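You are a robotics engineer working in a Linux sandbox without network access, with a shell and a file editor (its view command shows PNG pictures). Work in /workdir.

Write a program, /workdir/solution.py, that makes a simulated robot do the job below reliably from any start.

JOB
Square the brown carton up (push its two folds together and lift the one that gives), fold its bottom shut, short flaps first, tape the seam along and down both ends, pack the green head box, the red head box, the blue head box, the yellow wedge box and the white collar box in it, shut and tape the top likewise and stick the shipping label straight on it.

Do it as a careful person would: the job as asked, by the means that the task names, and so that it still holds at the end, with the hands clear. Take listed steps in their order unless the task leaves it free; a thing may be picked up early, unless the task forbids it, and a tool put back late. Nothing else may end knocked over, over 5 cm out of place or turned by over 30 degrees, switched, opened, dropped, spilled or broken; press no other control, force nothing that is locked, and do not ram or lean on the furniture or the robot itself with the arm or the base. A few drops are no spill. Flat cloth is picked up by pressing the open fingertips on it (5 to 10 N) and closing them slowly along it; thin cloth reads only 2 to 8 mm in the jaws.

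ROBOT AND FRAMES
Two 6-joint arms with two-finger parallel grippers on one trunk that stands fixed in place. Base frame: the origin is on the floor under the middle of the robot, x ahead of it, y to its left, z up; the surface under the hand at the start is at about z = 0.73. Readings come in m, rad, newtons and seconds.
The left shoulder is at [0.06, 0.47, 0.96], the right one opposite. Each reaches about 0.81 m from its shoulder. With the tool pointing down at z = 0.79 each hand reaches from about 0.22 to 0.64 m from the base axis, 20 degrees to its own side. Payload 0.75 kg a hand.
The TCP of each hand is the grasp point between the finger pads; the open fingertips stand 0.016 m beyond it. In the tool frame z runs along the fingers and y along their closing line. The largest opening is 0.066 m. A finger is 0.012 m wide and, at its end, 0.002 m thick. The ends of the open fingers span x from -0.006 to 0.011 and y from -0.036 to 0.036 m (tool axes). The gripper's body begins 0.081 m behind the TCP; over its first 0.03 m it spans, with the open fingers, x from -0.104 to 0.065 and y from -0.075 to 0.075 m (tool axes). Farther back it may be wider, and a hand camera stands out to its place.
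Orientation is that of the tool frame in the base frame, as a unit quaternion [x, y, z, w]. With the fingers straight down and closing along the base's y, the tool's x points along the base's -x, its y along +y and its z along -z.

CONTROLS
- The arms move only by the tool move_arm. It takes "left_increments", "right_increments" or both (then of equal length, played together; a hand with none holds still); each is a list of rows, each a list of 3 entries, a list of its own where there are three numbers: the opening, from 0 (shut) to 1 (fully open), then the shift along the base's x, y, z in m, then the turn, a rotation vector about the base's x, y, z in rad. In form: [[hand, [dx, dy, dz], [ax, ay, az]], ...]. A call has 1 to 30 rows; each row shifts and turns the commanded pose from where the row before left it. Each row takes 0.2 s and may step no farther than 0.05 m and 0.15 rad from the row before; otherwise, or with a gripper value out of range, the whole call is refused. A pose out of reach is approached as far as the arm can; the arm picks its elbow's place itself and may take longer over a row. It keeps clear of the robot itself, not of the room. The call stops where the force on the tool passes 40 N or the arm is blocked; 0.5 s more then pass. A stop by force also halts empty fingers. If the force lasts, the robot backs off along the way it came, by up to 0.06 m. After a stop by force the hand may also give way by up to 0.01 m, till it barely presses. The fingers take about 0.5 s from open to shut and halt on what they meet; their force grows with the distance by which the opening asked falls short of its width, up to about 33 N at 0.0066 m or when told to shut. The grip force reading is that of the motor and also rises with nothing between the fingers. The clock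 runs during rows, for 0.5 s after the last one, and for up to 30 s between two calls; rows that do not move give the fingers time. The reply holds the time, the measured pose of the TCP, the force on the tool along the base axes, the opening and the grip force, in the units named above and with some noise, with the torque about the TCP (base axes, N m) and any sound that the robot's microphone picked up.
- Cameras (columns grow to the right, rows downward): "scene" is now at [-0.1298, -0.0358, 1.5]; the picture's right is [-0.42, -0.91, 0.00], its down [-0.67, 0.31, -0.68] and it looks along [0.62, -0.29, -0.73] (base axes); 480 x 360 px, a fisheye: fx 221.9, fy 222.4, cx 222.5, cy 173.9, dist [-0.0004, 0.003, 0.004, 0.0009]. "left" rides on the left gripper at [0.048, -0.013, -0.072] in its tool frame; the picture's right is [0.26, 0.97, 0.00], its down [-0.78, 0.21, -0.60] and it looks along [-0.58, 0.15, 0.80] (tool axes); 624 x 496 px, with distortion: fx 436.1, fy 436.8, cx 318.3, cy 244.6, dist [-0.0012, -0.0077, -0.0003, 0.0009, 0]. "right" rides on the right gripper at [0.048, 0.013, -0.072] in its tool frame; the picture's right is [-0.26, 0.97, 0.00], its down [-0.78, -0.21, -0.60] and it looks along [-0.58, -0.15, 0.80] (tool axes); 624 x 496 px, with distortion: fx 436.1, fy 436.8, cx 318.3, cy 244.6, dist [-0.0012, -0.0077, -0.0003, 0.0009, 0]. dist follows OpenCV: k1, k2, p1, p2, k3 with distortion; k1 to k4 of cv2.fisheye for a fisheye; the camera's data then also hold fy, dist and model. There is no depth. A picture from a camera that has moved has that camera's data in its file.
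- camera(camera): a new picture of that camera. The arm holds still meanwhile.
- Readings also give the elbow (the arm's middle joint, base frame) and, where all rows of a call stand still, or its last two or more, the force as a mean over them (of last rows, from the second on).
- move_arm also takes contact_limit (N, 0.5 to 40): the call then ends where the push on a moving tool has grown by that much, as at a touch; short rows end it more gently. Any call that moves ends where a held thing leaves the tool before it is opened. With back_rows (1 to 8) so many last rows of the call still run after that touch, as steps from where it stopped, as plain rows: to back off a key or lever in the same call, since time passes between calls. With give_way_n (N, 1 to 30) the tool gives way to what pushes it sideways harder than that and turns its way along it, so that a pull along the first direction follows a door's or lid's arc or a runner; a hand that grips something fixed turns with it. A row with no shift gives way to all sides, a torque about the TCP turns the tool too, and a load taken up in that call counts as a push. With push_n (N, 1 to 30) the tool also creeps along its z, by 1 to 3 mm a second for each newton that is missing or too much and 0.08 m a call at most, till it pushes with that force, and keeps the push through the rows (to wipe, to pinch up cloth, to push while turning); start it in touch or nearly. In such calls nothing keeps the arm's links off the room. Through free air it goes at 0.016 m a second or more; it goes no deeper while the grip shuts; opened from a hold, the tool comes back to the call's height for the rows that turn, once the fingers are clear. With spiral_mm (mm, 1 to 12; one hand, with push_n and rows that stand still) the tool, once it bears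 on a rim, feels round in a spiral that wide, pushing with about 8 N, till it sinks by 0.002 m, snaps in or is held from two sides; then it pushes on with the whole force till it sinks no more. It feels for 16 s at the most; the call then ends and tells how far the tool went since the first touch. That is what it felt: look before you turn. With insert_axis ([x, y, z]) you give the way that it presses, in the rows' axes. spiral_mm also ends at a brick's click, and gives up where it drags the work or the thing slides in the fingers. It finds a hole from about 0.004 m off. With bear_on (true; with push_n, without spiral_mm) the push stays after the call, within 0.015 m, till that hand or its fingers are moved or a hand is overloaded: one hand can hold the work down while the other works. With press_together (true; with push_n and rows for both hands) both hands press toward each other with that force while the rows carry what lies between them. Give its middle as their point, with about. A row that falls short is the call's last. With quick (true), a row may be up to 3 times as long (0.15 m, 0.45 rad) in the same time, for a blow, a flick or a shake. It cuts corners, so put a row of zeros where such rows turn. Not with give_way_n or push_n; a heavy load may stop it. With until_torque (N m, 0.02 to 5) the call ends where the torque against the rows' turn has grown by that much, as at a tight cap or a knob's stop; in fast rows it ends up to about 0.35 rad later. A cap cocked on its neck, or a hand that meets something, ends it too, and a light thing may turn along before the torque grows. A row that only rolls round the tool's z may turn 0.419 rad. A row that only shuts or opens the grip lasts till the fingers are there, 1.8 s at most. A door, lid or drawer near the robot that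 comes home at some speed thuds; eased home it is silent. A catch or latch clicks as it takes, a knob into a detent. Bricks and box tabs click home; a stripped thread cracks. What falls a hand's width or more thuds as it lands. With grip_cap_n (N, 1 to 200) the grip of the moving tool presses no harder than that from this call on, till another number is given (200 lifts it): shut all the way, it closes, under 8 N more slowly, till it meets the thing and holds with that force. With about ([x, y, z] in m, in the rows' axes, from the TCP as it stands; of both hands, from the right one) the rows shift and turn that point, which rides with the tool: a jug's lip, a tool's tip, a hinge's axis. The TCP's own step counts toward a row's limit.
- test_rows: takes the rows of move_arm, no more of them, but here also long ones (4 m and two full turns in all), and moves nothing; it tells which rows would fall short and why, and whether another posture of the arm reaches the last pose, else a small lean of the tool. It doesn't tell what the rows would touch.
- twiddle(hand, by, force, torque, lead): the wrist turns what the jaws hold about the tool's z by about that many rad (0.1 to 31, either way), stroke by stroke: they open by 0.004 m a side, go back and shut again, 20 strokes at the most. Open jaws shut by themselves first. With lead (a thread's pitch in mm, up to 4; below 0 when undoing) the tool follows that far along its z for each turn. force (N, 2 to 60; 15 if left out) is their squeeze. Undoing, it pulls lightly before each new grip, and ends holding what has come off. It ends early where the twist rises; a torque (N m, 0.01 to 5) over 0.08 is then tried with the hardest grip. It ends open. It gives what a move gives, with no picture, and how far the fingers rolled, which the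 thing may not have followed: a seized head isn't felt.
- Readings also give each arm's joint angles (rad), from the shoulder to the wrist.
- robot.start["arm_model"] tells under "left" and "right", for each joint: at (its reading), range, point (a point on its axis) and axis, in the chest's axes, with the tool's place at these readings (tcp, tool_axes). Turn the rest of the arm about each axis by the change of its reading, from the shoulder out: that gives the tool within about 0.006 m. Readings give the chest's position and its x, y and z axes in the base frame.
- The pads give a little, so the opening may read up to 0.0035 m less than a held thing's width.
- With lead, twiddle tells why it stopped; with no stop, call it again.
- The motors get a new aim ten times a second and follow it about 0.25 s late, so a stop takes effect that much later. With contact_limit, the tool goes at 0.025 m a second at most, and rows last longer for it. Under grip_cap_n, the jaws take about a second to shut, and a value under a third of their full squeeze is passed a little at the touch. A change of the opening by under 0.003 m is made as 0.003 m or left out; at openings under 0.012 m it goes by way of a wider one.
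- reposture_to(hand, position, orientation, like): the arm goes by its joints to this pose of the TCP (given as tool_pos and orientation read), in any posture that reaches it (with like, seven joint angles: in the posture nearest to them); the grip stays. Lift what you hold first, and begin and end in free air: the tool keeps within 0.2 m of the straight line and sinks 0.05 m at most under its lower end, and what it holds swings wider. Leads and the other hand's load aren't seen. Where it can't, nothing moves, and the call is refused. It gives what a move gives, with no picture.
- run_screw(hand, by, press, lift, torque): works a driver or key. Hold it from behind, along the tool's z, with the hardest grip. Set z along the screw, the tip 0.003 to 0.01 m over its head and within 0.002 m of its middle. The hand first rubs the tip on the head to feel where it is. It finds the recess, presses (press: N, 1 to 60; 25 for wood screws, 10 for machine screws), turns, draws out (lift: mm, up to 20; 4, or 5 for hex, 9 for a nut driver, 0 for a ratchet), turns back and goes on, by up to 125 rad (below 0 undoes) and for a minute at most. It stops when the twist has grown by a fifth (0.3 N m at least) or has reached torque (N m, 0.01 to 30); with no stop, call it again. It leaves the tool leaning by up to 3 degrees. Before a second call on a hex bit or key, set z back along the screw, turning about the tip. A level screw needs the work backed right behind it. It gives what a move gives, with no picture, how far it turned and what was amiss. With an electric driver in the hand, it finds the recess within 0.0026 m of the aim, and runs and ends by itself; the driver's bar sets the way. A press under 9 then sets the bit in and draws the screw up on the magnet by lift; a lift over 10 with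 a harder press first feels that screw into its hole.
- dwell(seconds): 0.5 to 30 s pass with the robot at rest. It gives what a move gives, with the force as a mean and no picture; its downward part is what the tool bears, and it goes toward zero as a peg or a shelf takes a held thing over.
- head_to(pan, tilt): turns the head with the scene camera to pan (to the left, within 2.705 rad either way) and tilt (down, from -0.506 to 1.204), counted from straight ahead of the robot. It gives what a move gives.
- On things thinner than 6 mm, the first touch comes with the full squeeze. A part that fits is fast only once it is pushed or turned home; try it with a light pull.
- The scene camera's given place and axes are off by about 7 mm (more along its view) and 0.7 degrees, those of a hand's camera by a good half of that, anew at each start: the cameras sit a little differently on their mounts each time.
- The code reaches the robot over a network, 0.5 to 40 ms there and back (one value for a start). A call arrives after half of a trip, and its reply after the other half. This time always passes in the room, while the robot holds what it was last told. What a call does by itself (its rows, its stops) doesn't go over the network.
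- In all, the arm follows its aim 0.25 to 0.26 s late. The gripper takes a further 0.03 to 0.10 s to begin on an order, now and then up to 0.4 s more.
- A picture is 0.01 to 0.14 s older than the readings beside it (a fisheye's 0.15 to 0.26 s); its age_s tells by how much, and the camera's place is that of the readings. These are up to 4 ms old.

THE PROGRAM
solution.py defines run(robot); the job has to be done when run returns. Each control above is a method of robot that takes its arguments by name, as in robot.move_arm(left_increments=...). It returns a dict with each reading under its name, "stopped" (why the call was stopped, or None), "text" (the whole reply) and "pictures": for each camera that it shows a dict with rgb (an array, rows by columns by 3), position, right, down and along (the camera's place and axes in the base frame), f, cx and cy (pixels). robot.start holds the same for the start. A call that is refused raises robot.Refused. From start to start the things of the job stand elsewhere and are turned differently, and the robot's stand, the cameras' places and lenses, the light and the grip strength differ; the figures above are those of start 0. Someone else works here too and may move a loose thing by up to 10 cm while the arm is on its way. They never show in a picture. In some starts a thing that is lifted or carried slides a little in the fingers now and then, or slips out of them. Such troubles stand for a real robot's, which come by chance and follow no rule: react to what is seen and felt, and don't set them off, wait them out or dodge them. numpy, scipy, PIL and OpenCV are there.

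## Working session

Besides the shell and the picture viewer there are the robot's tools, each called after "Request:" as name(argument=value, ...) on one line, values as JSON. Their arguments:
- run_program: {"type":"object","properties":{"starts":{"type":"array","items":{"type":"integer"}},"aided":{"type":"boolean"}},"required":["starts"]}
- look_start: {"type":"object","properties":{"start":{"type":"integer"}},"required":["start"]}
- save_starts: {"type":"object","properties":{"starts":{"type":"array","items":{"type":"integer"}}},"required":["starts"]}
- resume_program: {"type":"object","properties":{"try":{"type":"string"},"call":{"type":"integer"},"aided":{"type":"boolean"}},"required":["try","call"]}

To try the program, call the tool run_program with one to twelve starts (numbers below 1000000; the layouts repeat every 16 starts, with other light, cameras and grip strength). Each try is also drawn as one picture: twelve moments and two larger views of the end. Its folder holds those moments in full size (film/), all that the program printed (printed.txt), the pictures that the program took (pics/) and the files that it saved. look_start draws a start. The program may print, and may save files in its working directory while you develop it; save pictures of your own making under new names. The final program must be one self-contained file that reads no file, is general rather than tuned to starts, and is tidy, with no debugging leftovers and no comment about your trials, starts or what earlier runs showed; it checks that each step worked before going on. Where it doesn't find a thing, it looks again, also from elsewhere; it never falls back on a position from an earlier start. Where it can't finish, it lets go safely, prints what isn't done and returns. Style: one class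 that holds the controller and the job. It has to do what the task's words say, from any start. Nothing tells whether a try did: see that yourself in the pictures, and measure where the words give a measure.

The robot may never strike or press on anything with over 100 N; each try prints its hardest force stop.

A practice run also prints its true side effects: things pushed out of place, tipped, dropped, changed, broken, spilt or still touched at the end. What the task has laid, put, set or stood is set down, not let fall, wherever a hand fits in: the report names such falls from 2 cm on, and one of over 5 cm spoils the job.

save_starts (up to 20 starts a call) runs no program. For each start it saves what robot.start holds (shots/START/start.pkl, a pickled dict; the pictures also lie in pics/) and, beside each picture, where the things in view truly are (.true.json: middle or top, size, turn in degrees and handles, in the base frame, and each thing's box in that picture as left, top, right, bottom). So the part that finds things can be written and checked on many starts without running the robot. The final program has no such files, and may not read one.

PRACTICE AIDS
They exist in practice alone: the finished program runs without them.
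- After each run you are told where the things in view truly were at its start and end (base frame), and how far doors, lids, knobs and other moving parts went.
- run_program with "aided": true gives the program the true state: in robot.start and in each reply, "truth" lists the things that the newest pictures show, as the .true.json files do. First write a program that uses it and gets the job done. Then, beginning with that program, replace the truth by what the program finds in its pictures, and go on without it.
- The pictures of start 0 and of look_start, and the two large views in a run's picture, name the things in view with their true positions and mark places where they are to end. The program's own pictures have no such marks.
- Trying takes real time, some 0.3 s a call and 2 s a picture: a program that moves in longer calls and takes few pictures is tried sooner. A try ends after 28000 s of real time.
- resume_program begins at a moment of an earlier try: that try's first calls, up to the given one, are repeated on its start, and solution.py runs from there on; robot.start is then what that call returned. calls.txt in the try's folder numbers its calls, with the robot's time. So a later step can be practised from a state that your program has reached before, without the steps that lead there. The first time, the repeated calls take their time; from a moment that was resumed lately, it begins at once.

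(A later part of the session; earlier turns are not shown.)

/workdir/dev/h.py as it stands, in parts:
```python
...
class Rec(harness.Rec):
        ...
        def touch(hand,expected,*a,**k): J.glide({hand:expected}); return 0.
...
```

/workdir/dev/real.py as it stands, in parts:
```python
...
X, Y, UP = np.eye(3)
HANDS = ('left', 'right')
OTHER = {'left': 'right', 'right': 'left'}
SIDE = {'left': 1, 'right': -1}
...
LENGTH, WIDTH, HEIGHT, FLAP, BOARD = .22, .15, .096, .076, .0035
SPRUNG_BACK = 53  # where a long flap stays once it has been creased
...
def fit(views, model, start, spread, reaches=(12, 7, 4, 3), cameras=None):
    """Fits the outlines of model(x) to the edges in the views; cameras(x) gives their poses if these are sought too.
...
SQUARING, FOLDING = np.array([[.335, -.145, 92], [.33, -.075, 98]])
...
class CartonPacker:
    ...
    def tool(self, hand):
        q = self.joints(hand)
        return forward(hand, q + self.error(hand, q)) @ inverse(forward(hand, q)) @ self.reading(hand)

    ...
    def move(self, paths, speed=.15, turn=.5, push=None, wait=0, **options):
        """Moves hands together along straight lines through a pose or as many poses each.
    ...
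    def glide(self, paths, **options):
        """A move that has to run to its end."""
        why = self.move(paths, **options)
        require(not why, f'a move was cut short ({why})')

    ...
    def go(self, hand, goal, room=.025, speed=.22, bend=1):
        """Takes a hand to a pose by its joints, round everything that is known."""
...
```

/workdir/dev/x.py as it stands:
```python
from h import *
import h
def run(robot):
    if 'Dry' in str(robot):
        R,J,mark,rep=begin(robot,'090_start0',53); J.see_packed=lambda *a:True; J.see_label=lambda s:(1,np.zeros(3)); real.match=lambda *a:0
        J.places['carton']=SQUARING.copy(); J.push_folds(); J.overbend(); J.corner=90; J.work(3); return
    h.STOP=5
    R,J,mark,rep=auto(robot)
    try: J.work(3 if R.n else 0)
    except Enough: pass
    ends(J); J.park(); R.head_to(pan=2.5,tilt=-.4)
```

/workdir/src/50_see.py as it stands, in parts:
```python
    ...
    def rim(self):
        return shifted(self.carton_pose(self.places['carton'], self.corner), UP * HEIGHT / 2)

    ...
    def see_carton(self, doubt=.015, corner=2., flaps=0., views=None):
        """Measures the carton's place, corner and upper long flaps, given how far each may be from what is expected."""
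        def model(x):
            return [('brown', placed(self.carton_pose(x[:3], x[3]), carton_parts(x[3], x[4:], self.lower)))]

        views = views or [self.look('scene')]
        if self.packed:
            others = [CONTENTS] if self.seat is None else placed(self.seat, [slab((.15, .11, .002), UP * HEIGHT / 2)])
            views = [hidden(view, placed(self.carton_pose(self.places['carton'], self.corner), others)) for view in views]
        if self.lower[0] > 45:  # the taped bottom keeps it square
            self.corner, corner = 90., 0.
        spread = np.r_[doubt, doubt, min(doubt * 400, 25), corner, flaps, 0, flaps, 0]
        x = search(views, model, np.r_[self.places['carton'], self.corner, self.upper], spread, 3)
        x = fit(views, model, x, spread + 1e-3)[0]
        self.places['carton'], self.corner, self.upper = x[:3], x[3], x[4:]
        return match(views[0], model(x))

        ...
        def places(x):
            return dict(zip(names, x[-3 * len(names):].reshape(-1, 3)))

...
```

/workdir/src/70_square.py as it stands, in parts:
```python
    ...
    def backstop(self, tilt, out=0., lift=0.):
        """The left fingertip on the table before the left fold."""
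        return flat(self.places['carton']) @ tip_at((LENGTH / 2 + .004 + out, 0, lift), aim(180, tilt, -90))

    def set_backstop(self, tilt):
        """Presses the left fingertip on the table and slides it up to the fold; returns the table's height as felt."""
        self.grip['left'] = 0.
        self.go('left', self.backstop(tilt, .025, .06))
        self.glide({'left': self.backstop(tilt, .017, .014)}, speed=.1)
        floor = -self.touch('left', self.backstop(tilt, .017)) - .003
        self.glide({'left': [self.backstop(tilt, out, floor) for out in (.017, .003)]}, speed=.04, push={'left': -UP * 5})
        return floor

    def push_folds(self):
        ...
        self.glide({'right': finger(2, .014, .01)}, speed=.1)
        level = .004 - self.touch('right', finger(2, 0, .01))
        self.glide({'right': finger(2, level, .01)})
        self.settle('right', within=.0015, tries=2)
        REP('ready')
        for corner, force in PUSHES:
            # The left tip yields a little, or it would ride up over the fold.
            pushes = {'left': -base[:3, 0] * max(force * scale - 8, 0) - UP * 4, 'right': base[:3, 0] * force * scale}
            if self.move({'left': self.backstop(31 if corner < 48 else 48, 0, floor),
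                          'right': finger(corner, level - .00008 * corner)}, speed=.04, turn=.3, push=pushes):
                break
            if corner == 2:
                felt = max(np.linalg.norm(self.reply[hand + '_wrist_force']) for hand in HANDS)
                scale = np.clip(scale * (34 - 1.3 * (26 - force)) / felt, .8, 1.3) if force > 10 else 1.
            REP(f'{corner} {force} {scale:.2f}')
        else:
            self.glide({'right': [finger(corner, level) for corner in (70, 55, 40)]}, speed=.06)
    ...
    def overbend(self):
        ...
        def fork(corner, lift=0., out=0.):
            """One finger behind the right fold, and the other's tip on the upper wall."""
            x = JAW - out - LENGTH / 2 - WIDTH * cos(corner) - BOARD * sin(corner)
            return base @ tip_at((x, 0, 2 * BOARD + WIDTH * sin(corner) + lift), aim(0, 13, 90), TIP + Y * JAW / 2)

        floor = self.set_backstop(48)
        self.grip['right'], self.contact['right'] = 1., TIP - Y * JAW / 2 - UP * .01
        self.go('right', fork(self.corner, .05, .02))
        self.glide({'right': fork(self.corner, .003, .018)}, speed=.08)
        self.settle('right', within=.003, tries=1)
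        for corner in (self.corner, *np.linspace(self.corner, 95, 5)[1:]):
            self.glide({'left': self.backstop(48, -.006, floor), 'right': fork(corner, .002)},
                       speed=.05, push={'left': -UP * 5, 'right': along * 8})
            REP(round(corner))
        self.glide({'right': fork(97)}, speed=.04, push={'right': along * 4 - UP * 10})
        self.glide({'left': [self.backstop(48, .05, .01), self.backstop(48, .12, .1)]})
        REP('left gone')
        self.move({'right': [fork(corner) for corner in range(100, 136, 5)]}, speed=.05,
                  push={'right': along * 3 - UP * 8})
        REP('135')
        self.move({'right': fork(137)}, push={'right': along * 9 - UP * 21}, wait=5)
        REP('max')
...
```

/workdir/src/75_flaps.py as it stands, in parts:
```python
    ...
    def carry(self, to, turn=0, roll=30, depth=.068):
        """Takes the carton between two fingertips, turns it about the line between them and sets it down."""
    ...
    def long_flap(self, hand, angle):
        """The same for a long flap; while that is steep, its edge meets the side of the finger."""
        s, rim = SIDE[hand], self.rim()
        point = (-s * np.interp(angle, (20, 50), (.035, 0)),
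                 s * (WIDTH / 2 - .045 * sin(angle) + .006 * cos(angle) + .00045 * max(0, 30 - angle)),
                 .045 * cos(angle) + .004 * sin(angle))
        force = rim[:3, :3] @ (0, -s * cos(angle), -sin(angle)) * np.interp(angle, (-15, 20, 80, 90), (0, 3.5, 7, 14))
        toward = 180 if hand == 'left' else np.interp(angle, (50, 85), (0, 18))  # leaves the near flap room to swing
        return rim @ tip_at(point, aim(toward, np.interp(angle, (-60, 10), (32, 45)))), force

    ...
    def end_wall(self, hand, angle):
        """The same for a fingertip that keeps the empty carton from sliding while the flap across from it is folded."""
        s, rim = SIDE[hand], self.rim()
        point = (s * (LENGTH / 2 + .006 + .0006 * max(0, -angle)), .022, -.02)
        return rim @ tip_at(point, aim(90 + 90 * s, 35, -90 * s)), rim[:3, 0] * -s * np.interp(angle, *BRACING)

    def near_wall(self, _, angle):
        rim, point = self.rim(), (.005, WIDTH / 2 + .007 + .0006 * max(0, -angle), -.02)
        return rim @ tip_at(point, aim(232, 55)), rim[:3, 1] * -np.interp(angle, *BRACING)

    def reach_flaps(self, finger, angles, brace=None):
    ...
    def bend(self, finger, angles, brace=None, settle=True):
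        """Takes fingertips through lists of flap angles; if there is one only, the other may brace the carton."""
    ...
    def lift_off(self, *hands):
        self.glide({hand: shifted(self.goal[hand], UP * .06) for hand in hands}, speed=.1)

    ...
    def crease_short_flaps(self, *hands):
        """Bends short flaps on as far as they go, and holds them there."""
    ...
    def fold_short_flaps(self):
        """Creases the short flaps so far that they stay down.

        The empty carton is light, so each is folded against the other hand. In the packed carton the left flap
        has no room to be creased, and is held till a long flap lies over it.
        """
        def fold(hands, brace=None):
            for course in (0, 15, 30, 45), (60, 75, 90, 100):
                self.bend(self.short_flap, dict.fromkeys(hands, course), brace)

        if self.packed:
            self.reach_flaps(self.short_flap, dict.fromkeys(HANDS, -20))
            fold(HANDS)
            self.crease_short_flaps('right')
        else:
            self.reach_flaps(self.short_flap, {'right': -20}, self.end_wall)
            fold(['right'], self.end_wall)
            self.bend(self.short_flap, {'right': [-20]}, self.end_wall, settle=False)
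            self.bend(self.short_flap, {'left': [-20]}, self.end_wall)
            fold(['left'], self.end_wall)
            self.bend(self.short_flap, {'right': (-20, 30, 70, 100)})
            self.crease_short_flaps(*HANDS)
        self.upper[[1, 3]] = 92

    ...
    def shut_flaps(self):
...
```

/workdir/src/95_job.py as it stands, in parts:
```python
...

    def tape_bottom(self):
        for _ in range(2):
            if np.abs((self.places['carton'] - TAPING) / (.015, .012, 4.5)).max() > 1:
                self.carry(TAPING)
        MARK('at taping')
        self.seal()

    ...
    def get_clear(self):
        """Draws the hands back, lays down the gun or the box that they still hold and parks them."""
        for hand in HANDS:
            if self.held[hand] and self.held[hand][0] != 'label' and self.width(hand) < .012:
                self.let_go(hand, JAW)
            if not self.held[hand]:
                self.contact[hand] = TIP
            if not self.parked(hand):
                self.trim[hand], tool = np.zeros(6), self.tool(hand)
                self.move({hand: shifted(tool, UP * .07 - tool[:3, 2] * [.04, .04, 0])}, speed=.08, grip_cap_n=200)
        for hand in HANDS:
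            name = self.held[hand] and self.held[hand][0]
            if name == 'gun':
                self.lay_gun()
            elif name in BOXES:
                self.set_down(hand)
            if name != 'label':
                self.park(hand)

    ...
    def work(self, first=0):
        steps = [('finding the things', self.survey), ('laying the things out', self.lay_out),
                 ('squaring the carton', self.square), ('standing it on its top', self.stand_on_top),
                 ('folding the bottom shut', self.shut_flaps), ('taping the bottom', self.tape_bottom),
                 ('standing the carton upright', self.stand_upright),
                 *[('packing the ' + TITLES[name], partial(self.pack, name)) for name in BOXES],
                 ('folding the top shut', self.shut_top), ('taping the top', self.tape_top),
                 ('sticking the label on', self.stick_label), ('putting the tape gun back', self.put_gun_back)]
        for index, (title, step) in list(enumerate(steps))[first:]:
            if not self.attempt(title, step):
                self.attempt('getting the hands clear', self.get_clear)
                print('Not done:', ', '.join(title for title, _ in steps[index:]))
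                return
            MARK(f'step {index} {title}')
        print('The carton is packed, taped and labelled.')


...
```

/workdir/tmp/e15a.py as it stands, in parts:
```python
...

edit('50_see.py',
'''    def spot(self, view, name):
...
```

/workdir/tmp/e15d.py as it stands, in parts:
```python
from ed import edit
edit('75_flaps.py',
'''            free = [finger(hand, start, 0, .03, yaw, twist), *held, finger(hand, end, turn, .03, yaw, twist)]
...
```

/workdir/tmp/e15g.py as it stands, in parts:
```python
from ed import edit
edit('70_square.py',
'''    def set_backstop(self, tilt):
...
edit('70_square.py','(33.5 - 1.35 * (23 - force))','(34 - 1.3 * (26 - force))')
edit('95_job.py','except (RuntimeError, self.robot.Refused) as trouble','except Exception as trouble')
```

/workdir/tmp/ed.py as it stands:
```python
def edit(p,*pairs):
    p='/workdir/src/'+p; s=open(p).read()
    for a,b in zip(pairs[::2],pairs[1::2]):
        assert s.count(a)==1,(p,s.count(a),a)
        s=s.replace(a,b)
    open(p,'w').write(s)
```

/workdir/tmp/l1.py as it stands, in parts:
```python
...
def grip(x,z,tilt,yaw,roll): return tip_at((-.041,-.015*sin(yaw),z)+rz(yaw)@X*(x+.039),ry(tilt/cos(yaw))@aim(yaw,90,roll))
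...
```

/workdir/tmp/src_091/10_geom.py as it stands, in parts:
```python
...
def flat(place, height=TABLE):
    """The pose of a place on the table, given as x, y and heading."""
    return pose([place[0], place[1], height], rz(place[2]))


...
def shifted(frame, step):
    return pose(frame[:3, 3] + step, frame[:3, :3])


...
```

```bash
cd /workdir/tmp && cat ed.py && python3 - <<'E'
from ed import edit
edit('50_see.py',"        x = fit(views, model, x, spread + 1e-3)[0]\n","        x = np.where(spread, fit(views, model, x, spread + 1e-3)[0], x)\n")
edit('70_square.py','''        """Presses the left fingertip on the table and slides it up to the fold; returns the table's height as felt."""
        self.grip['left'] = 0.
        self.go('left', self.backstop(tilt, .025, .06))
        self.glide({'left': self.backstop(tilt, .017, .014)}, speed=.1)
        floor = -self.touch('left', self.backstop(tilt, .017)) - .003
        self.glide({'left': [self.backstop(tilt, out, floor) for out in (.017, .003)]}, speed=.04, push={'left': -UP * 5})
''','''        """Presses the left fingertip on the table a little before the fold; returns the table's height as felt."""
        self.grip['left'] = 0.
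        self.go('left', self.backstop(tilt, .018, .06))
        self.glide({'left': self.backstop(tilt, .009, .014)}, speed=.1)
        floor = -self.touch('left', self.backstop(tilt, .009)) - .003
        self.glide({'left': self.backstop(tilt, .009, floor)}, speed=.04, push={'left': -UP * 5})
''',"else 48, 0, floor),","else 48, .006, floor),",
'''        for corner in (self.corner, *np.linspace(self.corner, 95, 5)[1:]):
            self.glide({'left': self.backstop(48, -.006, floor), 'right': fork(corner, .002)},
                       speed=.05, push={'left': -UP * 5, 'right': along * 8})
''','''        self.places['carton'][:2] += along[:2] * .009  # it slides up to the left fingertip
        base = flat(self.places['carton'])
        for corner in np.linspace(self.corner, 95, 5):
            self.glide({'left': self.backstop(48, -.004, floor), 'right': fork(corner, .002)},
                       speed=.05, push={'left': -UP * 5, 'right': along * 8})
''')
edit('75_flaps.py','''        point = (-s * np.interp(angle, (20, 50), (.035, 0)),
''','''        point = (-s * (np.interp(angle, (20, 50), (.035, 0)) if self.packed else .008),
''',
"rim, point = self.rim(), (.005, WIDTH","rim, point = self.rim(), (-.002, WIDTH",
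'''            self.reach_flaps(self.short_flap, {'right': -20}, self.end_wall)
            fold(['right'], self.end_wall)
            self.bend(self.short_flap, {'right': [-20]}, self.end_wall, settle=False)
            self.bend(self.short_flap, {'left': [-20]}, self.end_wall)
            fold(['left'], self.end_wall)
            self.bend(self.short_flap, {'right': (-20, 30, 70, 100)})
            self.crease_short_flaps(*HANDS)
''','''            for hand, other in OTHER.items():
                self.reach_flaps(self.short_flap, {hand: -20}, self.end_wall)
                fold([hand], self.end_wall)
                self.bend(self.short_flap, {hand: (80, 60, 45)}, settle=False)
                self.glide({other: self.end_wall(other, -20)[0]})
                self.lift_off(*HANDS)
                self.upper[2 + SIDE[hand]] = SPRUNG_BACK
                self.see_carton(doubt=.01)
            self.reach_flaps(self.short_flap, dict.fromkeys(HANDS, 30))
            self.bend(self.short_flap, dict.fromkeys(HANDS, (50, 70, 85, 100)))
            self.crease_short_flaps(*HANDS)
''')
edit('95_job.py','''    def tape_bottom(self):
''','''    def shut_bottom(self):
        if np.abs((self.places['carton'] - FOLDING) / (.02, .03, 9)).max() > 1:
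            self.carry(FOLDING)
        self.shut_flaps()

    def tape_bottom(self):
''',"('folding the bottom shut', self.shut_flaps)","('folding the bottom shut', self.shut_bottom)",
'''                self.move({hand: shifted(tool, UP * .07 - tool[:3, 2] * [.04, .04, 0])}, speed=.08, grip_cap_n=200)
''','''                self.move({hand: [shifted(tool, UP * up - tool[:3, 2] * [.04, .04, 0]) for up in (.07, .13)]},
                          speed=.08, grip_cap_n=200)
        if 'carton' in self.places and not self.lying:
            known = self.places['carton'], self.corner
            if self.see_carton(doubt=.03) < .8:
                self.places['carton'], self.corner = known
''')
E
cd .. && ./mk.sh && grep -n "def carton_parts" -A22 src/10_geom.py && python3 dev/dr.py
```

```text
def edit(p,*pairs):
    p='/workdir/src/'+p; s=open(p).read()
    for a,b in zip(pairs[::2],pairs[1::2]):
        assert s.count(a)==1,(p,s.count(a),a)
        s=s.replace(a,b)
    open(p,'w').write(s)
133:def carton_parts(corner=90., upper=(0, 0, 0, 0), lower=(0, 0, 0, 0)):
134-    """Walls and flaps about the carton's middle, in the order -y, -x, +y, +x; a flap is shut at 90 degrees."""
135-    long, short = X * LENGTH, np.array([-cos(corner), sin(corner), 0]) * WIDTH
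136-    ring = np.array([long, 0 * long, short, short + long]) - (long + short) / 2
137-    parts = []
138-    for k in range(4):
139-        run = ring[(k + 1) % 4] - ring[k]
140-        size = np.linalg.norm(run)
141-        wall = pose(ring[k] + run / 2, rz(bearing(run))) @ pose(Y * BOARD / 2)
142-        half = HEIGHT / 2 - .004 * (k % 2)
143-        parts.append(apply(wall, slab((size, BOARD, 2 * half))))
144-        for end, angle in ((1, upper[k]), (-1, lower[k])):
145-            hinge = wall @ pose(UP * end * half, rx(end * angle))
146-            parts.append(apply(hinge, slab((size - .006, BOARD, FLAP), UP * end * FLAP / 2)))
147-    return parts
148-
149-
150-def lying_pose(place, corner):
151-    """The carton lying on a long wall, whose middle is at the place and whose left fold is toward its heading."""
152-    return flat(place, TABLE + BOARD) @ pose([-cos(corner) * WIDTH / 2, 0, sin(corner) * WIDTH / 2], rx(90))
153-
154-
155-def gun_layers(frame):
dry ok 703.9000000000008
#ways {'left': (0, 0, 1), 'right': (0, 0, 1)} [0.1, 0.1]
#gap -13 39 ['fold_long_flap:1582', 'reach_flaps:1516']
#gap -13 12 ['fold_long_flap:1582', 'reach_flaps:1516']
#ways {'left': (3, 0, 1), 'right': (0, 0, 1)} [0.1, 0.1]
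#took [True, True, True, True, True, True] [True, True, True] False
#ways {'left': (12, -12, 1), 'right': (0, 0, 1)} [np.float64(0.04), 0.1]
#gap 199 -20 ['stand_upright:1992', 'carry:1424']
#gap 20 -17 ['stand_upright:1992', 'carry:1424']
#gap 4 -4 ['attempt:2069', 'pack:1811']
#gap 6 -3 ['attempt:2069', 'pack:1811']
#gap 7 -13 ['attempt:2069', 'pack:1811']
#gap 5 -4 ['attempt:2069', 'pack:1811']
#gap 4 -6 ['attempt:2069', 'pack:1811']
#gap -11 32 ['fold_long_flap:1582', 'reach_flaps:1516']
#nudge left 50 9
#nudge right 28 11
#took [True, True, True, True, True, True] [True, True, True] False
#way right 0 -90 -0.034 1.0
#gap 77 -14 ['lay_label:1904', 'take_label:1886']
#gun [0. 0. 0.] 0
tight work:2085/attempt:2069/tape_top:2006/seal:1968/tape:1755 left 0.08 [  49.   65.   52.   72.   64. -108.]
```

```bash
cd /workdir && sed -i 's/h.STOP=5/h.STOP=99/' dev/x.py
```

```text
(no output)
```

Request:
run_program(starts=[48,49,50,52,53,54,55,56,58,60,62,63], aided=true)

```text
start 48: the program ran to its end; ended at 1097 s after 595 calls; force stops 0; side effects: none; picture: runs/098_start48/film.png
truly, at the start (base frame, m): green head box middle [0.464, 0.138, 0.745], turned -101.0 degrees; brown carton inside top [0.313, -0.14, 0.808], turned -90.0 degrees; red head box middle [0.269, 0.167, 0.746], turned -108.0 degrees; blue head box middle [0.437, 0.229, 0.747], turned -171.0 degrees; yellow wedge box middle [0.625, 0.069, 0.745], turned 177.0 degrees; white collar box middle [0.55, 0.196, 0.744], turned 10.0 degrees; shipping label middle [0.585, -0.045, 0.805], turned -90.0 degrees; brown carton left wall middle [0.355, -0.105, 0.738], turned to 2.0 degrees (shut 90.0, open 0.0); brown carton left bottom flap middle [0.273, -0.105, 0.738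], turned to 0.0 degrees (shut 90.0, open 0.0); brown carton front bottom flap middle [0.269, -0.14, 0.732], turned to 0.0 degrees (shut 90.0, open 0.0); brown carton left top flap middle [0.437, -0.105, 0.738], turned to 0.0 degrees (shut 90.0, open 0.0); brown carton front top flap middle [0.441, -0.14, 0.732], turned to 0.0 degrees (shut 90.0, open 0.0); brown carton back wall middle [0.355, -0.29, 0.741], turned to 178.0 degrees (shut 90.0, open 0.0); brown carton back bottom flap middle [0.269, -0.29, 0.741], turned to 0.0 degrees (shut 90.0, open 0.0); label feeder middle [0.611, -0.045, 0.767], turned -90.0 degrees; brown carton back top flap middle [0.441, -0.29, 0.741], turned to 0.0 degrees (shut 90.0, open 0.0)
truly, at the end (base frame, m): brown carton middle [0.377, -0.23, 0.78], turned -84.0 degrees; shipping label middle [0.333, -0.234, 0.83], turned 7.0 degrees; red tape gun middle [0.425, -0.55, 0.759], turned 10.0 degrees
truly, parts that move: brown carton left wall turns from 90 (shut) to 0 (open) degrees: 2 at the start, 2 to 135.1 on the way, 87.9 at the end; brown carton left bottom flap turns from 90 (shut) to 0 (open) degrees: 0 at the start, 0 to 157.7 on the way, 89.7 at the end; brown carton front bottom flap turns from 90 (shut) to 0 (open) degrees: 0 at the start, -5.7 to 90.5 on the way, 90 at the end; brown carton left top flap turns from 90 (shut) to 0 (open) degrees: 0 at the start, 0 to 101.9 on the way, 90 at the end; brown carton front top flap turns from 90 (shut) to 0 (open) degrees: 0 at the start, -59.8 to 90.7 on the way, 90.3 at the end; brown carton back wall turns from 90 (shut) to 0 (open) degrees: 178 at the start, 45 to 178 on the way, 92.1 at the end; brown carton back bottom flap turns from 90 (shut) to 0 (open) degrees: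 0 at the start, -1.4 to 90.5 on the way, 90 at the end; brown carton back top flap turns from 90 (shut) to 0 (open) degrees: 0 at the start, -71 to 90.3 on the way, 90 at the end
                                                                                                                                                                                                                                                                                                                                                                                                                                                                                                                                                                                                                                                                                                                                                                                                                                                                                                                                                                                                                                                                                                                                                                                                                                                                                                                                                                                                                                                                                                                                                                                                                                                                                                                                                                                                                                                                                                                                                                                                                                                                                                                                                                                                                                                                                                            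                                                                                                                                                                                                                                                                                      .

start 49: the program ran to its end; ended at 1492 s after 823 calls; force stops 1, the hardest at 41 N; side effects: none; picture: runs/098_start49/film.png
truly, at the start (base frame, m): brown carton middle [0.399, -0.112, 0.732], turned -81.0 degrees; green head box middle [0.565, 0.11, 0.745], turned -137.0 degrees; brown carton inside top [0.357, -0.118, 0.808], turned -81.0 degrees; red head box middle [0.257, 0.096, 0.746], turned 177.0 degrees; blue head box middle [0.283, 0.256, 0.747], turned -116.0 degrees; yellow wedge box middle [0.432, 0.091, 0.745], turned -81.0 degrees; white collar box middle [0.49, 0.265, 0.744], turned -105.0 degrees; shipping label middle [0.575, -0.041, 0.805], turned -110.0 degrees; brown carton back wall middle [0.423, -0.26, 0.741], turned to 178.0 degrees (shut 90.0, open 0.0); brown carton back bottom flap middle [0.338, -0.273, 0.741], turned to 0.0 degrees (shut 90.0, open 0.0); brown carton front bottom flap middle [0.314, -0.125, 0.732], turned to 0.0 degrees (shut 90.0, open 0.0); brown carton left bottom flap middle [0.312, -0.09, 0.738], turned to 0.0 degrees (shut 90.0, open 0.0); brown carton left wall middle [0.393, -0.077, 0.738], turned to 2.0 degrees (shut 90.0, open 0.0); brown carton back top flap middle [0.508, -0.246, 0.741], turned to 0.0 degrees (shut 90.0, open 0.0); brown carton front top flap middle [0.484, -0.098, 0.732], turned to 0.0 degrees (shut 90.0, open 0.0); brown carton left top flap middle [0.475, -0.064, 0.738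], turned to 0.0 degrees (shut 90.0, open 0.0)
truly, at the end (base frame, m): brown carton middle [0.375, -0.221, 0.78], turned -78.0 degrees; shipping label middle [0.33, -0.223, 0.83], turned 13.0 degrees; red tape gun middle [0.409, -0.501, 0.759], turned 14.0 degrees
truly, parts that move: brown carton back wall turns from 90 (shut) to 0 (open) degrees: 178 at the start, 45 to 178 on the way, 90.4 at the end; brown carton back bottom flap turns from 90 (shut) to 0 (open) degrees: 0 at the start, -1.4 to 90.8 on the way, 90 at the end; brown carton front bottom flap turns from 90 (shut) to 0 (open) degrees: 0 at the start, -7.3 to 90.6 on the way, 90 at the end; brown carton left bottom flap turns from 90 (shut) to 0 (open) degrees: 0 at the start, 0 to 158.3 on the way, 89.7 at the end; brown carton left wall turns from 90 (shut) to 0 (open) degrees: 2 at the start, 2 to 135.1 on the way, 89.6 at the end; brown carton back top flap turns from 90 (shut) to 0 (open) degrees: 0 at the start, -62.7 to 90.3 on the way, 90 at the end; brown carton front top flap turns from 90 (shut) to 0 (open) degrees: 0 at the start, -54.9 to 90.5 on the way, 90.3 at the end; brown carton left top flap turns from 90 (shut) to 0 (open) degrees: 0 at the start, 0 to 92 on the way, 90 at the end
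                                                                                                                                                                                                                                                                                                                                                                                                                                                                                                                                                                                                                                                                                                                                                                                                                                                                                                                                                                                                                                                                                                                                                                                                                                                                                                                                                                                                                                                                                                                                                                                                                                                                                                                                                                                                                                                                                                                                                                                                                                                                                                                                                                                                                                                                                                                                                                                                                                                                                                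                                                                                                  .

start 50: the program ran to its end; ended at 518 s after 286 calls; force stops 0; side effects: none; picture: runs/098_start50/film.png
truly, at the start (base frame, m): green head box middle [0.277, -0.02, 0.745], turned -10.0 degrees; brown carton inside top [0.318, -0.19, 0.808], turned -106.0 degrees; red head box middle [0.249, 0.096, 0.746], turned 74.0 degrees; blue head box middle [0.425, 0.232, 0.747], turned 42.0 degrees; yellow wedge box middle [0.349, 0.128, 0.745], turned 24.0 degrees; white collar box middle [0.393, 0.036, 0.744], turned -47.0 degrees; shipping label middle [0.579, -0.057, 0.805], turned -120.0 degrees; brown carton back top flap middle [0.401, -0.369, 0.741], turned to 0.0 degrees (shut 90.0, open 0.0); brown carton front top flap middle [0.442, -0.224, 0.732], turned to 0.0 degrees (shut 90.0, open 0.0); brown carton back wall middle [0.318, -0.345, 0.741], turned to 178.0 degrees (shut 90.0, open 0.0); brown carton left top flap middle [0.448, -0.19, 0.738], turned to 0.0 degrees (shut 90.0, open 0.0); brown carton left wall middle [0.368, -0.167, 0.738], turned to 2.0 degrees (shut 90.0, open 0.0); brown carton back bottom flap middle [0.235, -0.322, 0.741], turned to 0.0 degrees (shut 90.0, open 0.0); brown carton front bottom flap middle [0.276, -0.178, 0.732], turned to 0.0 degrees (shut 90.0, open 0.0); brown carton left bottom flap middle [0.289, -0.145, 0.738], turned to 0.0 degrees (shut 90.0, open 0.0); label feeder middle [0.601, -0.071, 0.767], turned -120.0 degrees
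truly, at the end (base frame, m): brown carton middle [0.265, 0.044, 0.854], turned -145.0 degrees; brown carton inside top [0.31, -0.019, 0.896], turned -145.0 degrees; shipping label middle [0.579, -0.057, 0.805], turned -120.0 degrees; red tape gun middle [0.42, -0.61, 0.759], turned 22.0 degrees
truly, parts that move: brown carton back top flap turns from 90 (shut) to 0 (open) degrees: 0 at the start, 0 to 19 on the way, 7.6 at the end; brown carton front top flap turns from 90 (shut) to 0 (open) degrees: 0 at the start, -9.7 to 3.4 on the way, -0.5 at the end; brown carton back wall turns from 90 (shut) to 0 (open) degrees: 178 at the start, 45 to 178 on the way, 92.6 at the end; brown carton left top flap turns from 90 (shut) to 0 (open) degrees: 0 at the start, -0.1 to 0 on the way, -0.1 at the end; brown carton left wall turns from 90 (shut) to 0 (open) degrees: 2 at the start, 2 to 135.1 on the way, 87.4 at the end; brown carton back bottom flap turns from 90 (shut) to 0 (open) degrees: 0 at the start, -0.4 to 90.5 on the way, 52.9 at the end; brown carton front bottom flap turns from 90 (shut) to 0 (open) degrees: 0 at the start, -7.5 to 32.6 on the way, 14.9 at the end; brown carton left bottom flap turns from 90 (shut) to 0 (open) degrees: 0 at the start, 0 to 156.8 on the way, 95.1 at the end
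                                                                                                                                                                                                                                                                                                                                                                                                                                                                                                                                                                                                                                                                                                                                                                                                                                                                                                                                                                                                                                                                                                                                                                                                                                                                                                                                                                                                                                                                                                                                                                                                                                                                                                                                                                                                                                                                                                                                                                                                                                                                                                                                                                                                                                                                                                                                                                                                                                                                                                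                                                                                                  .

start 52: the program ran to its end; ended at 742 s after 423 calls; force stops 1, the hardest at 41 N; side effects: order blue on the floor; picture: runs/098_start52/film.png
truly, at the start (base frame, m): brown carton middle [0.398, -0.289, 0.732], turned -117.0 degrees; green head box middle [0.53, 0.081, 0.745], turned -59.0 degrees; brown carton inside top [0.361, -0.27, 0.808], turned -117.0 degrees; red head box middle [0.414, 0.121, 0.746], turned -84.0 degrees; blue head box middle [0.274, -0.026, 0.747], turned 46.0 degrees; yellow wedge box middle [0.453, -0.068, 0.745], turned 75.0 degrees; white collar box middle [0.43, 0.236, 0.744], turned 114.0 degrees; shipping label middle [0.58, -0.177, 0.805], turned -99.0 degrees; brown carton left wall middle [0.414, -0.258, 0.738], turned to 2.0 degrees (shut 90.0, open 0.0); brown carton left top flap middle [0.487, -0.295, 0.738], turned to 0.0 degrees (shut 90.0, open 0.0); brown carton left bottom flap middle [0.341, -0.22, 0.738], turned to 0.0 degrees (shut 90.0, open 0.0); brown carton front top flap middle [0.475, -0.328, 0.732], turned to 0.0 degrees (shut 90.0, open 0.0); brown carton front bottom flap middle [0.321, -0.25, 0.732], turned to 0.0 degrees (shut 90.0, open 0.0); brown carton back wall middle [0.33, -0.422, 0.741], turned to 178.0 degrees (shut 90.0, open 0.0); brown carton back top flap middle [0.407, -0.462, 0.741], turned to 0.0 degrees (shut 90.0, open 0.0); brown carton back bottom flap middle [0.253, -0.383, 0.741], turned to 0.0 degrees (shut 90.0, open 0.0)
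truly, at the end (base frame, m): brown carton middle [0.241, -0.07, 0.854], turned -88.0 degrees; green head box middle [0.53, 0.081, 0.745], turned -59.0 degrees; brown carton inside top [0.318, -0.067, 0.896], turned -88.0 degrees; shipping label middle [0.58, -0.177, 0.805], turned -99.0 degrees; red tape gun middle [0.441, -0.658, 0.759], turned 22.0 degrees
truly, parts that move: brown carton left wall turns from 90 (shut) to 0 (open) degrees: 2 at the start, 2 to 135.1 on the way, 88.1 at the end; brown carton left top flap turns from 90 (shut) to 0 (open) degrees: 0 at the start, 0 to 0 on the way, 0 at the end; brown carton left bottom flap turns from 90 (shut) to 0 (open) degrees: 0 at the start, 0 to 158.6 on the way, 95.7 at the end; brown carton front top flap turns from 90 (shut) to 0 (open) degrees: 0 at the start, -11.7 to 2.7 on the way, 0.4 at the end; brown carton front bottom flap turns from 90 (shut) to 0 (open) degrees: 0 at the start, -7 to 67 on the way, 29.4 at the end; brown carton back wall turns from 90 (shut) to 0 (open) degrees: 178 at the start, 45 to 178 on the way, 91.9 at the end; brown carton back top flap turns from 90 (shut) to 0 (open) degrees: 0 at the start, -0.3 to 14.5 on the way, 1.4 at the end; brown carton back bottom flap turns from 90 (shut) to 0 (open) degrees: 0 at the start, -1.5 to 90.5 on the way, 53.3 at the end
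                                                                                                                                                                                                                                                                                                                                                                                                                                                                                                                                                                                                                                                                                                                                                                                                                                                                                                                                                                                                                                                                                                                                                                                                                                                                                                                                                                                                                                                                                                                                                                                                                                                                                                                                                                                                                                                                                                                                                                                                                                                                                                                                                                                                                                                                                                                                                                                                                                                                                                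                                                                                                  .

start 53: the program ran to its end; ended at 1098 s after 587 calls; force stops 0; side effects: none; picture: runs/098_start53/film.png
truly, at the start (base frame, m): brown carton middle [0.325, -0.204, 0.732], turned -66.0 degrees; green head box middle [0.533, 0.155, 0.745], turned -99.0 degrees; brown carton inside top [0.286, -0.221, 0.808], turned -66.0 degrees; red head box middle [0.471, 0.058, 0.746], turned -1.0 degrees; blue head box middle [0.446, 0.26, 0.747], turned -57.0 degrees; yellow wedge box middle [0.342, 0.164, 0.745], turned 123.0 degrees; white collar box middle [0.334, 0.063, 0.744], turned 112.0 degrees; shipping label middle [0.587, -0.112, 0.805], turned -70.0 degrees; brown carton back top flap middle [0.465, -0.305, 0.741], turned to 0.0 degrees (shut 90.0, open 0.0); brown carton back wall middle [0.386, -0.34, 0.741], turned to 178.0 degrees (shut 90.0, open 0.0); brown carton front top flap middle [0.404, -0.168, 0.732], turned to 0.0 degrees (shut 90.0, open 0.0); brown carton left top flap middle [0.386, -0.138, 0.738], turned to 0.0 degrees (shut 90.0, open 0.0); brown carton back bottom flap middle [0.307, -0.376, 0.741], turned to 0.0 degrees (shut 90.0, open 0.0); brown carton left wall middle [0.31, -0.171, 0.738], turned to 2.0 degrees (shut 90.0, open 0.0); brown carton front bottom flap middle [0.246, -0.239, 0.732], turned to 0.0 degrees (shut 90.0, open 0.0); label feeder middle [0.612, -0.103, 0.767], turned -70.0 degrees
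truly, at the end (base frame, m): brown carton middle [0.394, -0.348, 0.78], turned -84.0 degrees; shipping label middle [0.351, -0.35, 0.83], turned 8.0 degrees; brown carton back top flap middle [0.28, -0.366, 0.828], turned to 90.0 degrees (shut 90.0, open 0.0); brown carton back wall middle [0.242, -0.37, 0.78], turned to 92.6 degrees (shut 90.0, open 0.0); red tape gun middle [0.493, -0.608, 0.759], turned 16.0 degrees; brown carton front top flap middle [0.356, -0.352, 0.828], turned to 90.3 degrees (shut 90.0, open 0.0)
truly, parts that move: brown carton back top flap turns from 90 (shut) to 0 (open) degrees: 0 at the start, -60.4 to 90.5 on the way, 90 at the end; brown carton back wall turns from 90 (shut) to 0 (open) degrees: 178 at the start, 45 to 178 on the way, 92.6 at the end; brown carton front top flap turns from 90 (shut) to 0 (open) degrees: 0 at the start, -58.2 to 90.7 on the way, 90.3 at the end; brown carton left top flap turns from 90 (shut) to 0 (open) degrees: 0 at the start, 0 to 106.3 on the way, 90 at the end; brown carton back bottom flap turns from 90 (shut) to 0 (open) degrees: 0 at the start, 0 to 90.5 on the way, 90 at the end; brown carton left wall turns from 90 (shut) to 0 (open) degrees: 2 at the start, 2 to 135.1 on the way, 87.4 at the end; brown carton front bottom flap turns from 90 (shut) to 0 (open) degrees: 0 at the start, -6.1 to 90.5 on the way, 90 at the end; brown carton left bottom flap turns from 90 (shut) to 0 (open) degrees: 0 at the start, 0 to 158.1 on the way, 89.7 at the end
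                                                                                                                                                                                                                                                                                                                                                                                                                                                                                                                                                                                                                                                                                                                                                                                                                                                                                                                                                                                                                                                                                                                                                                                                                                                                                                                                                                                                                                                                                                                                                                                                                                                                                                                                                                                                                                                                                                                                                                                                                                                                                                                                                                                                                                                                                                                                                                                                                                                                                                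                                                                                                  .

start 54: the program ran to its end; ended at 1143 s after 641 calls; force stops 0; side effects: none; picture: runs/098_start54/film.png
truly, at the start (base frame, m): brown carton middle [0.41, -0.281, 0.732], turned -117.0 degrees; green head box middle [0.397, -0.031, 0.745], turned 93.0 degrees; brown carton inside top [0.373, -0.262, 0.808], turned -117.0 degrees; red head box middle [0.267, -0.078, 0.746], turned 22.0 degrees; blue head box middle [0.327, 0.14, 0.747], turned -103.0 degrees; yellow wedge box middle [0.44, 0.062, 0.745], turned 8.0 degrees; white collar box middle [0.475, 0.172, 0.744], turned -130.0 degrees; shipping label middle [0.619, -0.128, 0.805], turned -129.0 degrees; brown carton front top flap middle [0.488, -0.32, 0.732], turned to 0.0 degrees (shut 90.0, open 0.0); brown carton left top flap middle [0.5, -0.286, 0.738], turned to 0.0 degrees (shut 90.0, open 0.0); brown carton back top flap middle [0.42, -0.454, 0.741], turned to 0.0 degrees (shut 90.0, open 0.0); brown carton left wall middle [0.426, -0.249, 0.738], turned to 2.0 degrees (shut 90.0, open 0.0); brown carton back wall middle [0.343, -0.415, 0.741], turned to 178.0 degrees (shut 90.0, open 0.0); brown carton left bottom flap middle [0.352, -0.213, 0.738], turned to 0.0 degrees (shut 90.0, open 0.0); brown carton front bottom flap middle [0.333, -0.242, 0.732], turned to 0.0 degrees (shut 90.0, open 0.0); brown carton back bottom flap middle [0.266, -0.376, 0.741], turned to 0.0 degrees (shut 90.0, open 0.0)
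truly, at the end (base frame, m): brown carton middle [0.351, -0.112, 0.78], turned -86.0 degrees; shipping label middle [0.619, -0.128, 0.805], turned -129.0 degrees; red tape gun middle [0.445, -0.63, 0.759], turned 0.0 degrees
truly, parts that move: brown carton front top flap turns from 90 (shut) to 0 (open) degrees: 0 at the start, -65.7 to 90.8 on the way, 52.7 at the end; brown carton left top flap turns from 90 (shut) to 0 (open) degrees: 0 at the start, -0.3 to 107.6 on the way, 88.8 at the end; brown carton back top flap turns from 90 (shut) to 0 (open) degrees: 0 at the start, -66.5 to 90.4 on the way, 53.1 at the end; brown carton left wall turns from 90 (shut) to 0 (open) degrees: 2 at the start, 2 to 135.1 on the way, 87.4 at the end; brown carton back wall turns from 90 (shut) to 0 (open) degrees: 178 at the start, 45 to 178 on the way, 92.6 at the end; brown carton left bottom flap turns from 90 (shut) to 0 (open) degrees: 0 at the start, 0 to 148.4 on the way, 89.7 at the end; brown carton front bottom flap turns from 90 (shut) to 0 (open) degrees: 0 at the start, 0 to 90.4 on the way, 90 at the end; brown carton back bottom flap turns from 90 (shut) to 0 (open) degrees: 0 at the start, 0 to 90.4 on the way, 90 at the end
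                                                                                                                                                                                                                                                                                                                                                                                                                                                                                                                                                                                                                                                                                                                                                                                                                                                                                                                                                                                                                                                                                                                                                                                                                                                                                                                                                                                                                                                                                                                                                                                                                                                                                                                                                                                                                                                                                                                                                                                                                                                                                                                                                                                                                                                                                                                                                                                                                                                                                                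                                                                                                  .

start 55: the program ran to its end; ended at 572 s after 315 calls; force stops 0; side effects: none; picture: runs/098_start55/film.png
truly, at the start (base frame, m): brown carton middle [0.413, -0.155, 0.732], turned -78.0 degrees; green head box middle [0.484, 0.267, 0.745], turned 22.0 degrees; brown carton inside top [0.372, -0.164, 0.808], turned -78.0 degrees; red head box middle [0.619, 0.153, 0.746], turned -35.0 degrees; blue head box middle [0.327, 0.327, 0.747], turned 151.0 degrees; yellow wedge box middle [0.335, 0.096, 0.745], turned 102.0 degrees; white collar box middle [0.471, 0.087, 0.744], turned 46.0 degrees; shipping label middle [0.59, -0.064, 0.805], turned -79.0 degrees; brown carton left bottom flap middle [0.325, -0.138, 0.738], turned to 0.0 degrees (shut 90.0, open 0.0); brown carton front bottom flap middle [0.328, -0.173, 0.732], turned to 0.0 degrees (shut 90.0, open 0.0); brown carton left wall middle [0.405, -0.121, 0.738], turned to 2.0 degrees (shut 90.0, open 0.0); brown carton left top flap middle [0.486, -0.103, 0.738], turned to 0.0 degrees (shut 90.0, open 0.0); brown carton back bottom flap middle [0.359, -0.319, 0.741], turned to 0.0 degrees (shut 90.0, open 0.0); brown carton front top flap middle [0.497, -0.137, 0.732], turned to 0.0 degrees (shut 90.0, open 0.0); label feeder middle [0.616, -0.059, 0.767], turned -79.0 degrees; brown carton back wall middle [0.444, -0.302, 0.741], turned to 178.0 degrees (shut 90.0, open 0.0)
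truly, at the end (base frame, m): brown carton middle [0.242, 0.019, 0.854], turned -125.0 degrees; brown carton inside top [0.305, -0.025, 0.896], turned -125.0 degrees; white collar box middle [0.481, 0.11, 0.744], turned 90.0 degrees; red tape gun middle [0.407, -0.577, 0.759], turned -4.0 degrees
truly, parts that move: brown carton left bottom flap turns from 90 (shut) to 0 (open) degrees: 0 at the start, 0 to 156.5 on the way, 94.7 at the end; brown carton front bottom flap turns from 90 (shut) to 0 (open) degrees: 0 at the start, 0 to 32.8 on the way, 14.9 at the end; brown carton left wall turns from 90 (shut) to 0 (open) degrees: 2 at the start, 2 to 135.1 on the way, 87.4 at the end; brown carton left top flap turns from 90 (shut) to 0 (open) degrees: 0 at the start, -0.5 to 0 on the way, -0.5 at the end; brown carton back bottom flap turns from 90 (shut) to 0 (open) degrees: 0 at the start, 0 to 90.4 on the way, 52.8 at the end; brown carton front top flap turns from 90 (shut) to 0 (open) degrees: 0 at the start, -8.1 to 0.9 on the way, -0.1 at the end; brown carton back wall turns from 90 (shut) to 0 (open) degrees: 178 at the start, 45 to 178 on the way, 92.6 at the end; brown carton back top flap turns from 90 (shut) to 0 (open) degrees: 0 at the start, 0 to 18.8 on the way, 7.9 at the end
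                                                                                                                                                                                                                                                                                                                                                                                                                                                                                                                                                                                                                                                                                                                                                                                                                                                                                                                                                                                                                                                                                                                                                                                                                                                                                                                                                                                                                                                                                                                                                                                                                                                                                                                                                                                                                                                                                                                                                                                                                                                                                                                                                                                                                                                                                                                                                                                                                                                                                                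                                                                                                  .

start 56: the program ran to its end; ended at 1502 s after 865 calls; force stops 2, the hardest at 42 N; side effects: order gun is still touched; picture: runs/098_start56/film.png
truly, at the start (base frame, m): brown carton middle [0.402, -0.188, 0.732], turned -89.0 degrees; green head box middle [0.259, -0.036, 0.745], turned -161.0 degrees; brown carton inside top [0.36, -0.188, 0.808], turned -89.0 degrees; red head box middle [0.386, 0.082, 0.746], turned 122.0 degrees; blue head box middle [0.439, -0.013, 0.747], turned -169.0 degrees; yellow wedge box middle [0.369, 0.233, 0.745], turned 162.0 degrees; white collar box middle [0.525, 0.169, 0.744], turned -179.0 degrees; shipping label middle [0.553, -0.187, 0.805], turned -88.0 degrees; brown carton left bottom flap middle [0.319, -0.153, 0.738], turned to 0.0 degrees (shut 90.0, open 0.0); brown carton left wall middle [0.402, -0.152, 0.738], turned to 2.0 degrees (shut 90.0, open 0.0); brown carton front bottom flap middle [0.316, -0.189, 0.732], turned to 0.0 degrees (shut 90.0, open 0.0); brown carton back wall middle [0.404, -0.337, 0.741], turned to 178.0 degrees (shut 90.0, open 0.0); brown carton back bottom flap middle [0.318, -0.339, 0.741], turned to 0.0 degrees (shut 90.0, open 0.0); brown carton left top flap middle [0.484, -0.151, 0.738], turned to 0.0 degrees (shut 90.0, open 0.0); brown carton front top flap middle [0.489, -0.187, 0.732], turned to 0.0 degrees (shut 90.0, open 0.0); brown carton back top flap middle [0.49, -0.336, 0.741], turned to 0.0 degrees (shut 90.0, open 0.0)
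truly, at the end (base frame, m): brown carton middle [0.367, -0.221, 0.78], turned -79.0 degrees; shipping label middle [0.553, -0.187, 0.805], turned -88.0 degrees; red tape gun middle [0.342, -0.411, 1.048], turned -122.0 degrees; brown carton left wall middle [0.271, -0.129, 0.78], turned to 87.5 degrees (shut 90.0, open 0.0); brown carton left top flap middle [0.28, -0.166, 0.824], turned to 90.0 degrees (shut 90.0, open 0.0); brown carton front top flap middle [0.33, -0.228, 0.828], turned to 90.3 degrees (shut 90.0, open 0.0); brown carton back top flap middle [0.255, -0.249, 0.828], turned to 90.1 degrees (shut 90.0, open 0.0); brown carton back wall middle [0.218, -0.256, 0.78], turned to 92.5 degrees (shut 90.0, open 0.0); brown carton right top flap middle [0.305, -0.311, 0.82], turned to 96.6 degrees (shut 90.0, open 0.0); brown carton right wall middle [0.314, -0.348, 0.78], turned to 87.5 degrees (shut 90.0, open 0.0); label feeder middle [0.579, -0.186, 0.767], turned -88.0 degrees
truly, parts that move: brown carton left bottom flap turns from 90 (shut) to 0 (open) degrees: 0 at the start, 0 to 158.4 on the way, 89.7 at the end; brown carton left wall turns from 90 (shut) to 0 (open) degrees: 2 at the start, 2 to 135.1 on the way, 87.5 at the end; brown carton front bottom flap turns from 90 (shut) to 0 (open) degrees: 0 at the start, -7.5 to 90.5 on the way, 90 at the end; brown carton back wall turns from 90 (shut) to 0 (open) degrees: 178 at the start, 45 to 178 on the way, 92.5 at the end; brown carton back bottom flap turns from 90 (shut) to 0 (open) degrees: 0 at the start, 0 to 90.5 on the way, 90 at the end; brown carton left top flap turns from 90 (shut) to 0 (open) degrees: 0 at the start, 0 to 104.7 on the way, 90 at the end; brown carton front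 top flap turns from 90 (shut) to 0 (open) degrees: 0 at the start, -61.5 to 90.7 on the way, 90.3 at the end; brown carton back top flap turns from 90 (shut) to 0 (open) degrees: 0 at the start, -67 to 90.5 on the way, 90.1 at the end
                                                                                                                                                                                                                                                                                                                                                                                                                                                                                                                                                                                                                                                                                                                                                                                                                                                                                                                                                                                                                                                                                                                                                                                                                                                                                                                                                                                                                                                                                                                                                                                                                                                                                                                                                                                                                                                                                                                                                                                                                                                                                                                                                                                                                                                    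                                                                                                                                                                                                                                                                                                                                              .

start 58: the program ran to its end; ended at 1395 s after 788 calls; force stops 2, the hardest at 41 N; side effects: none; picture: runs/098_start58/film.png
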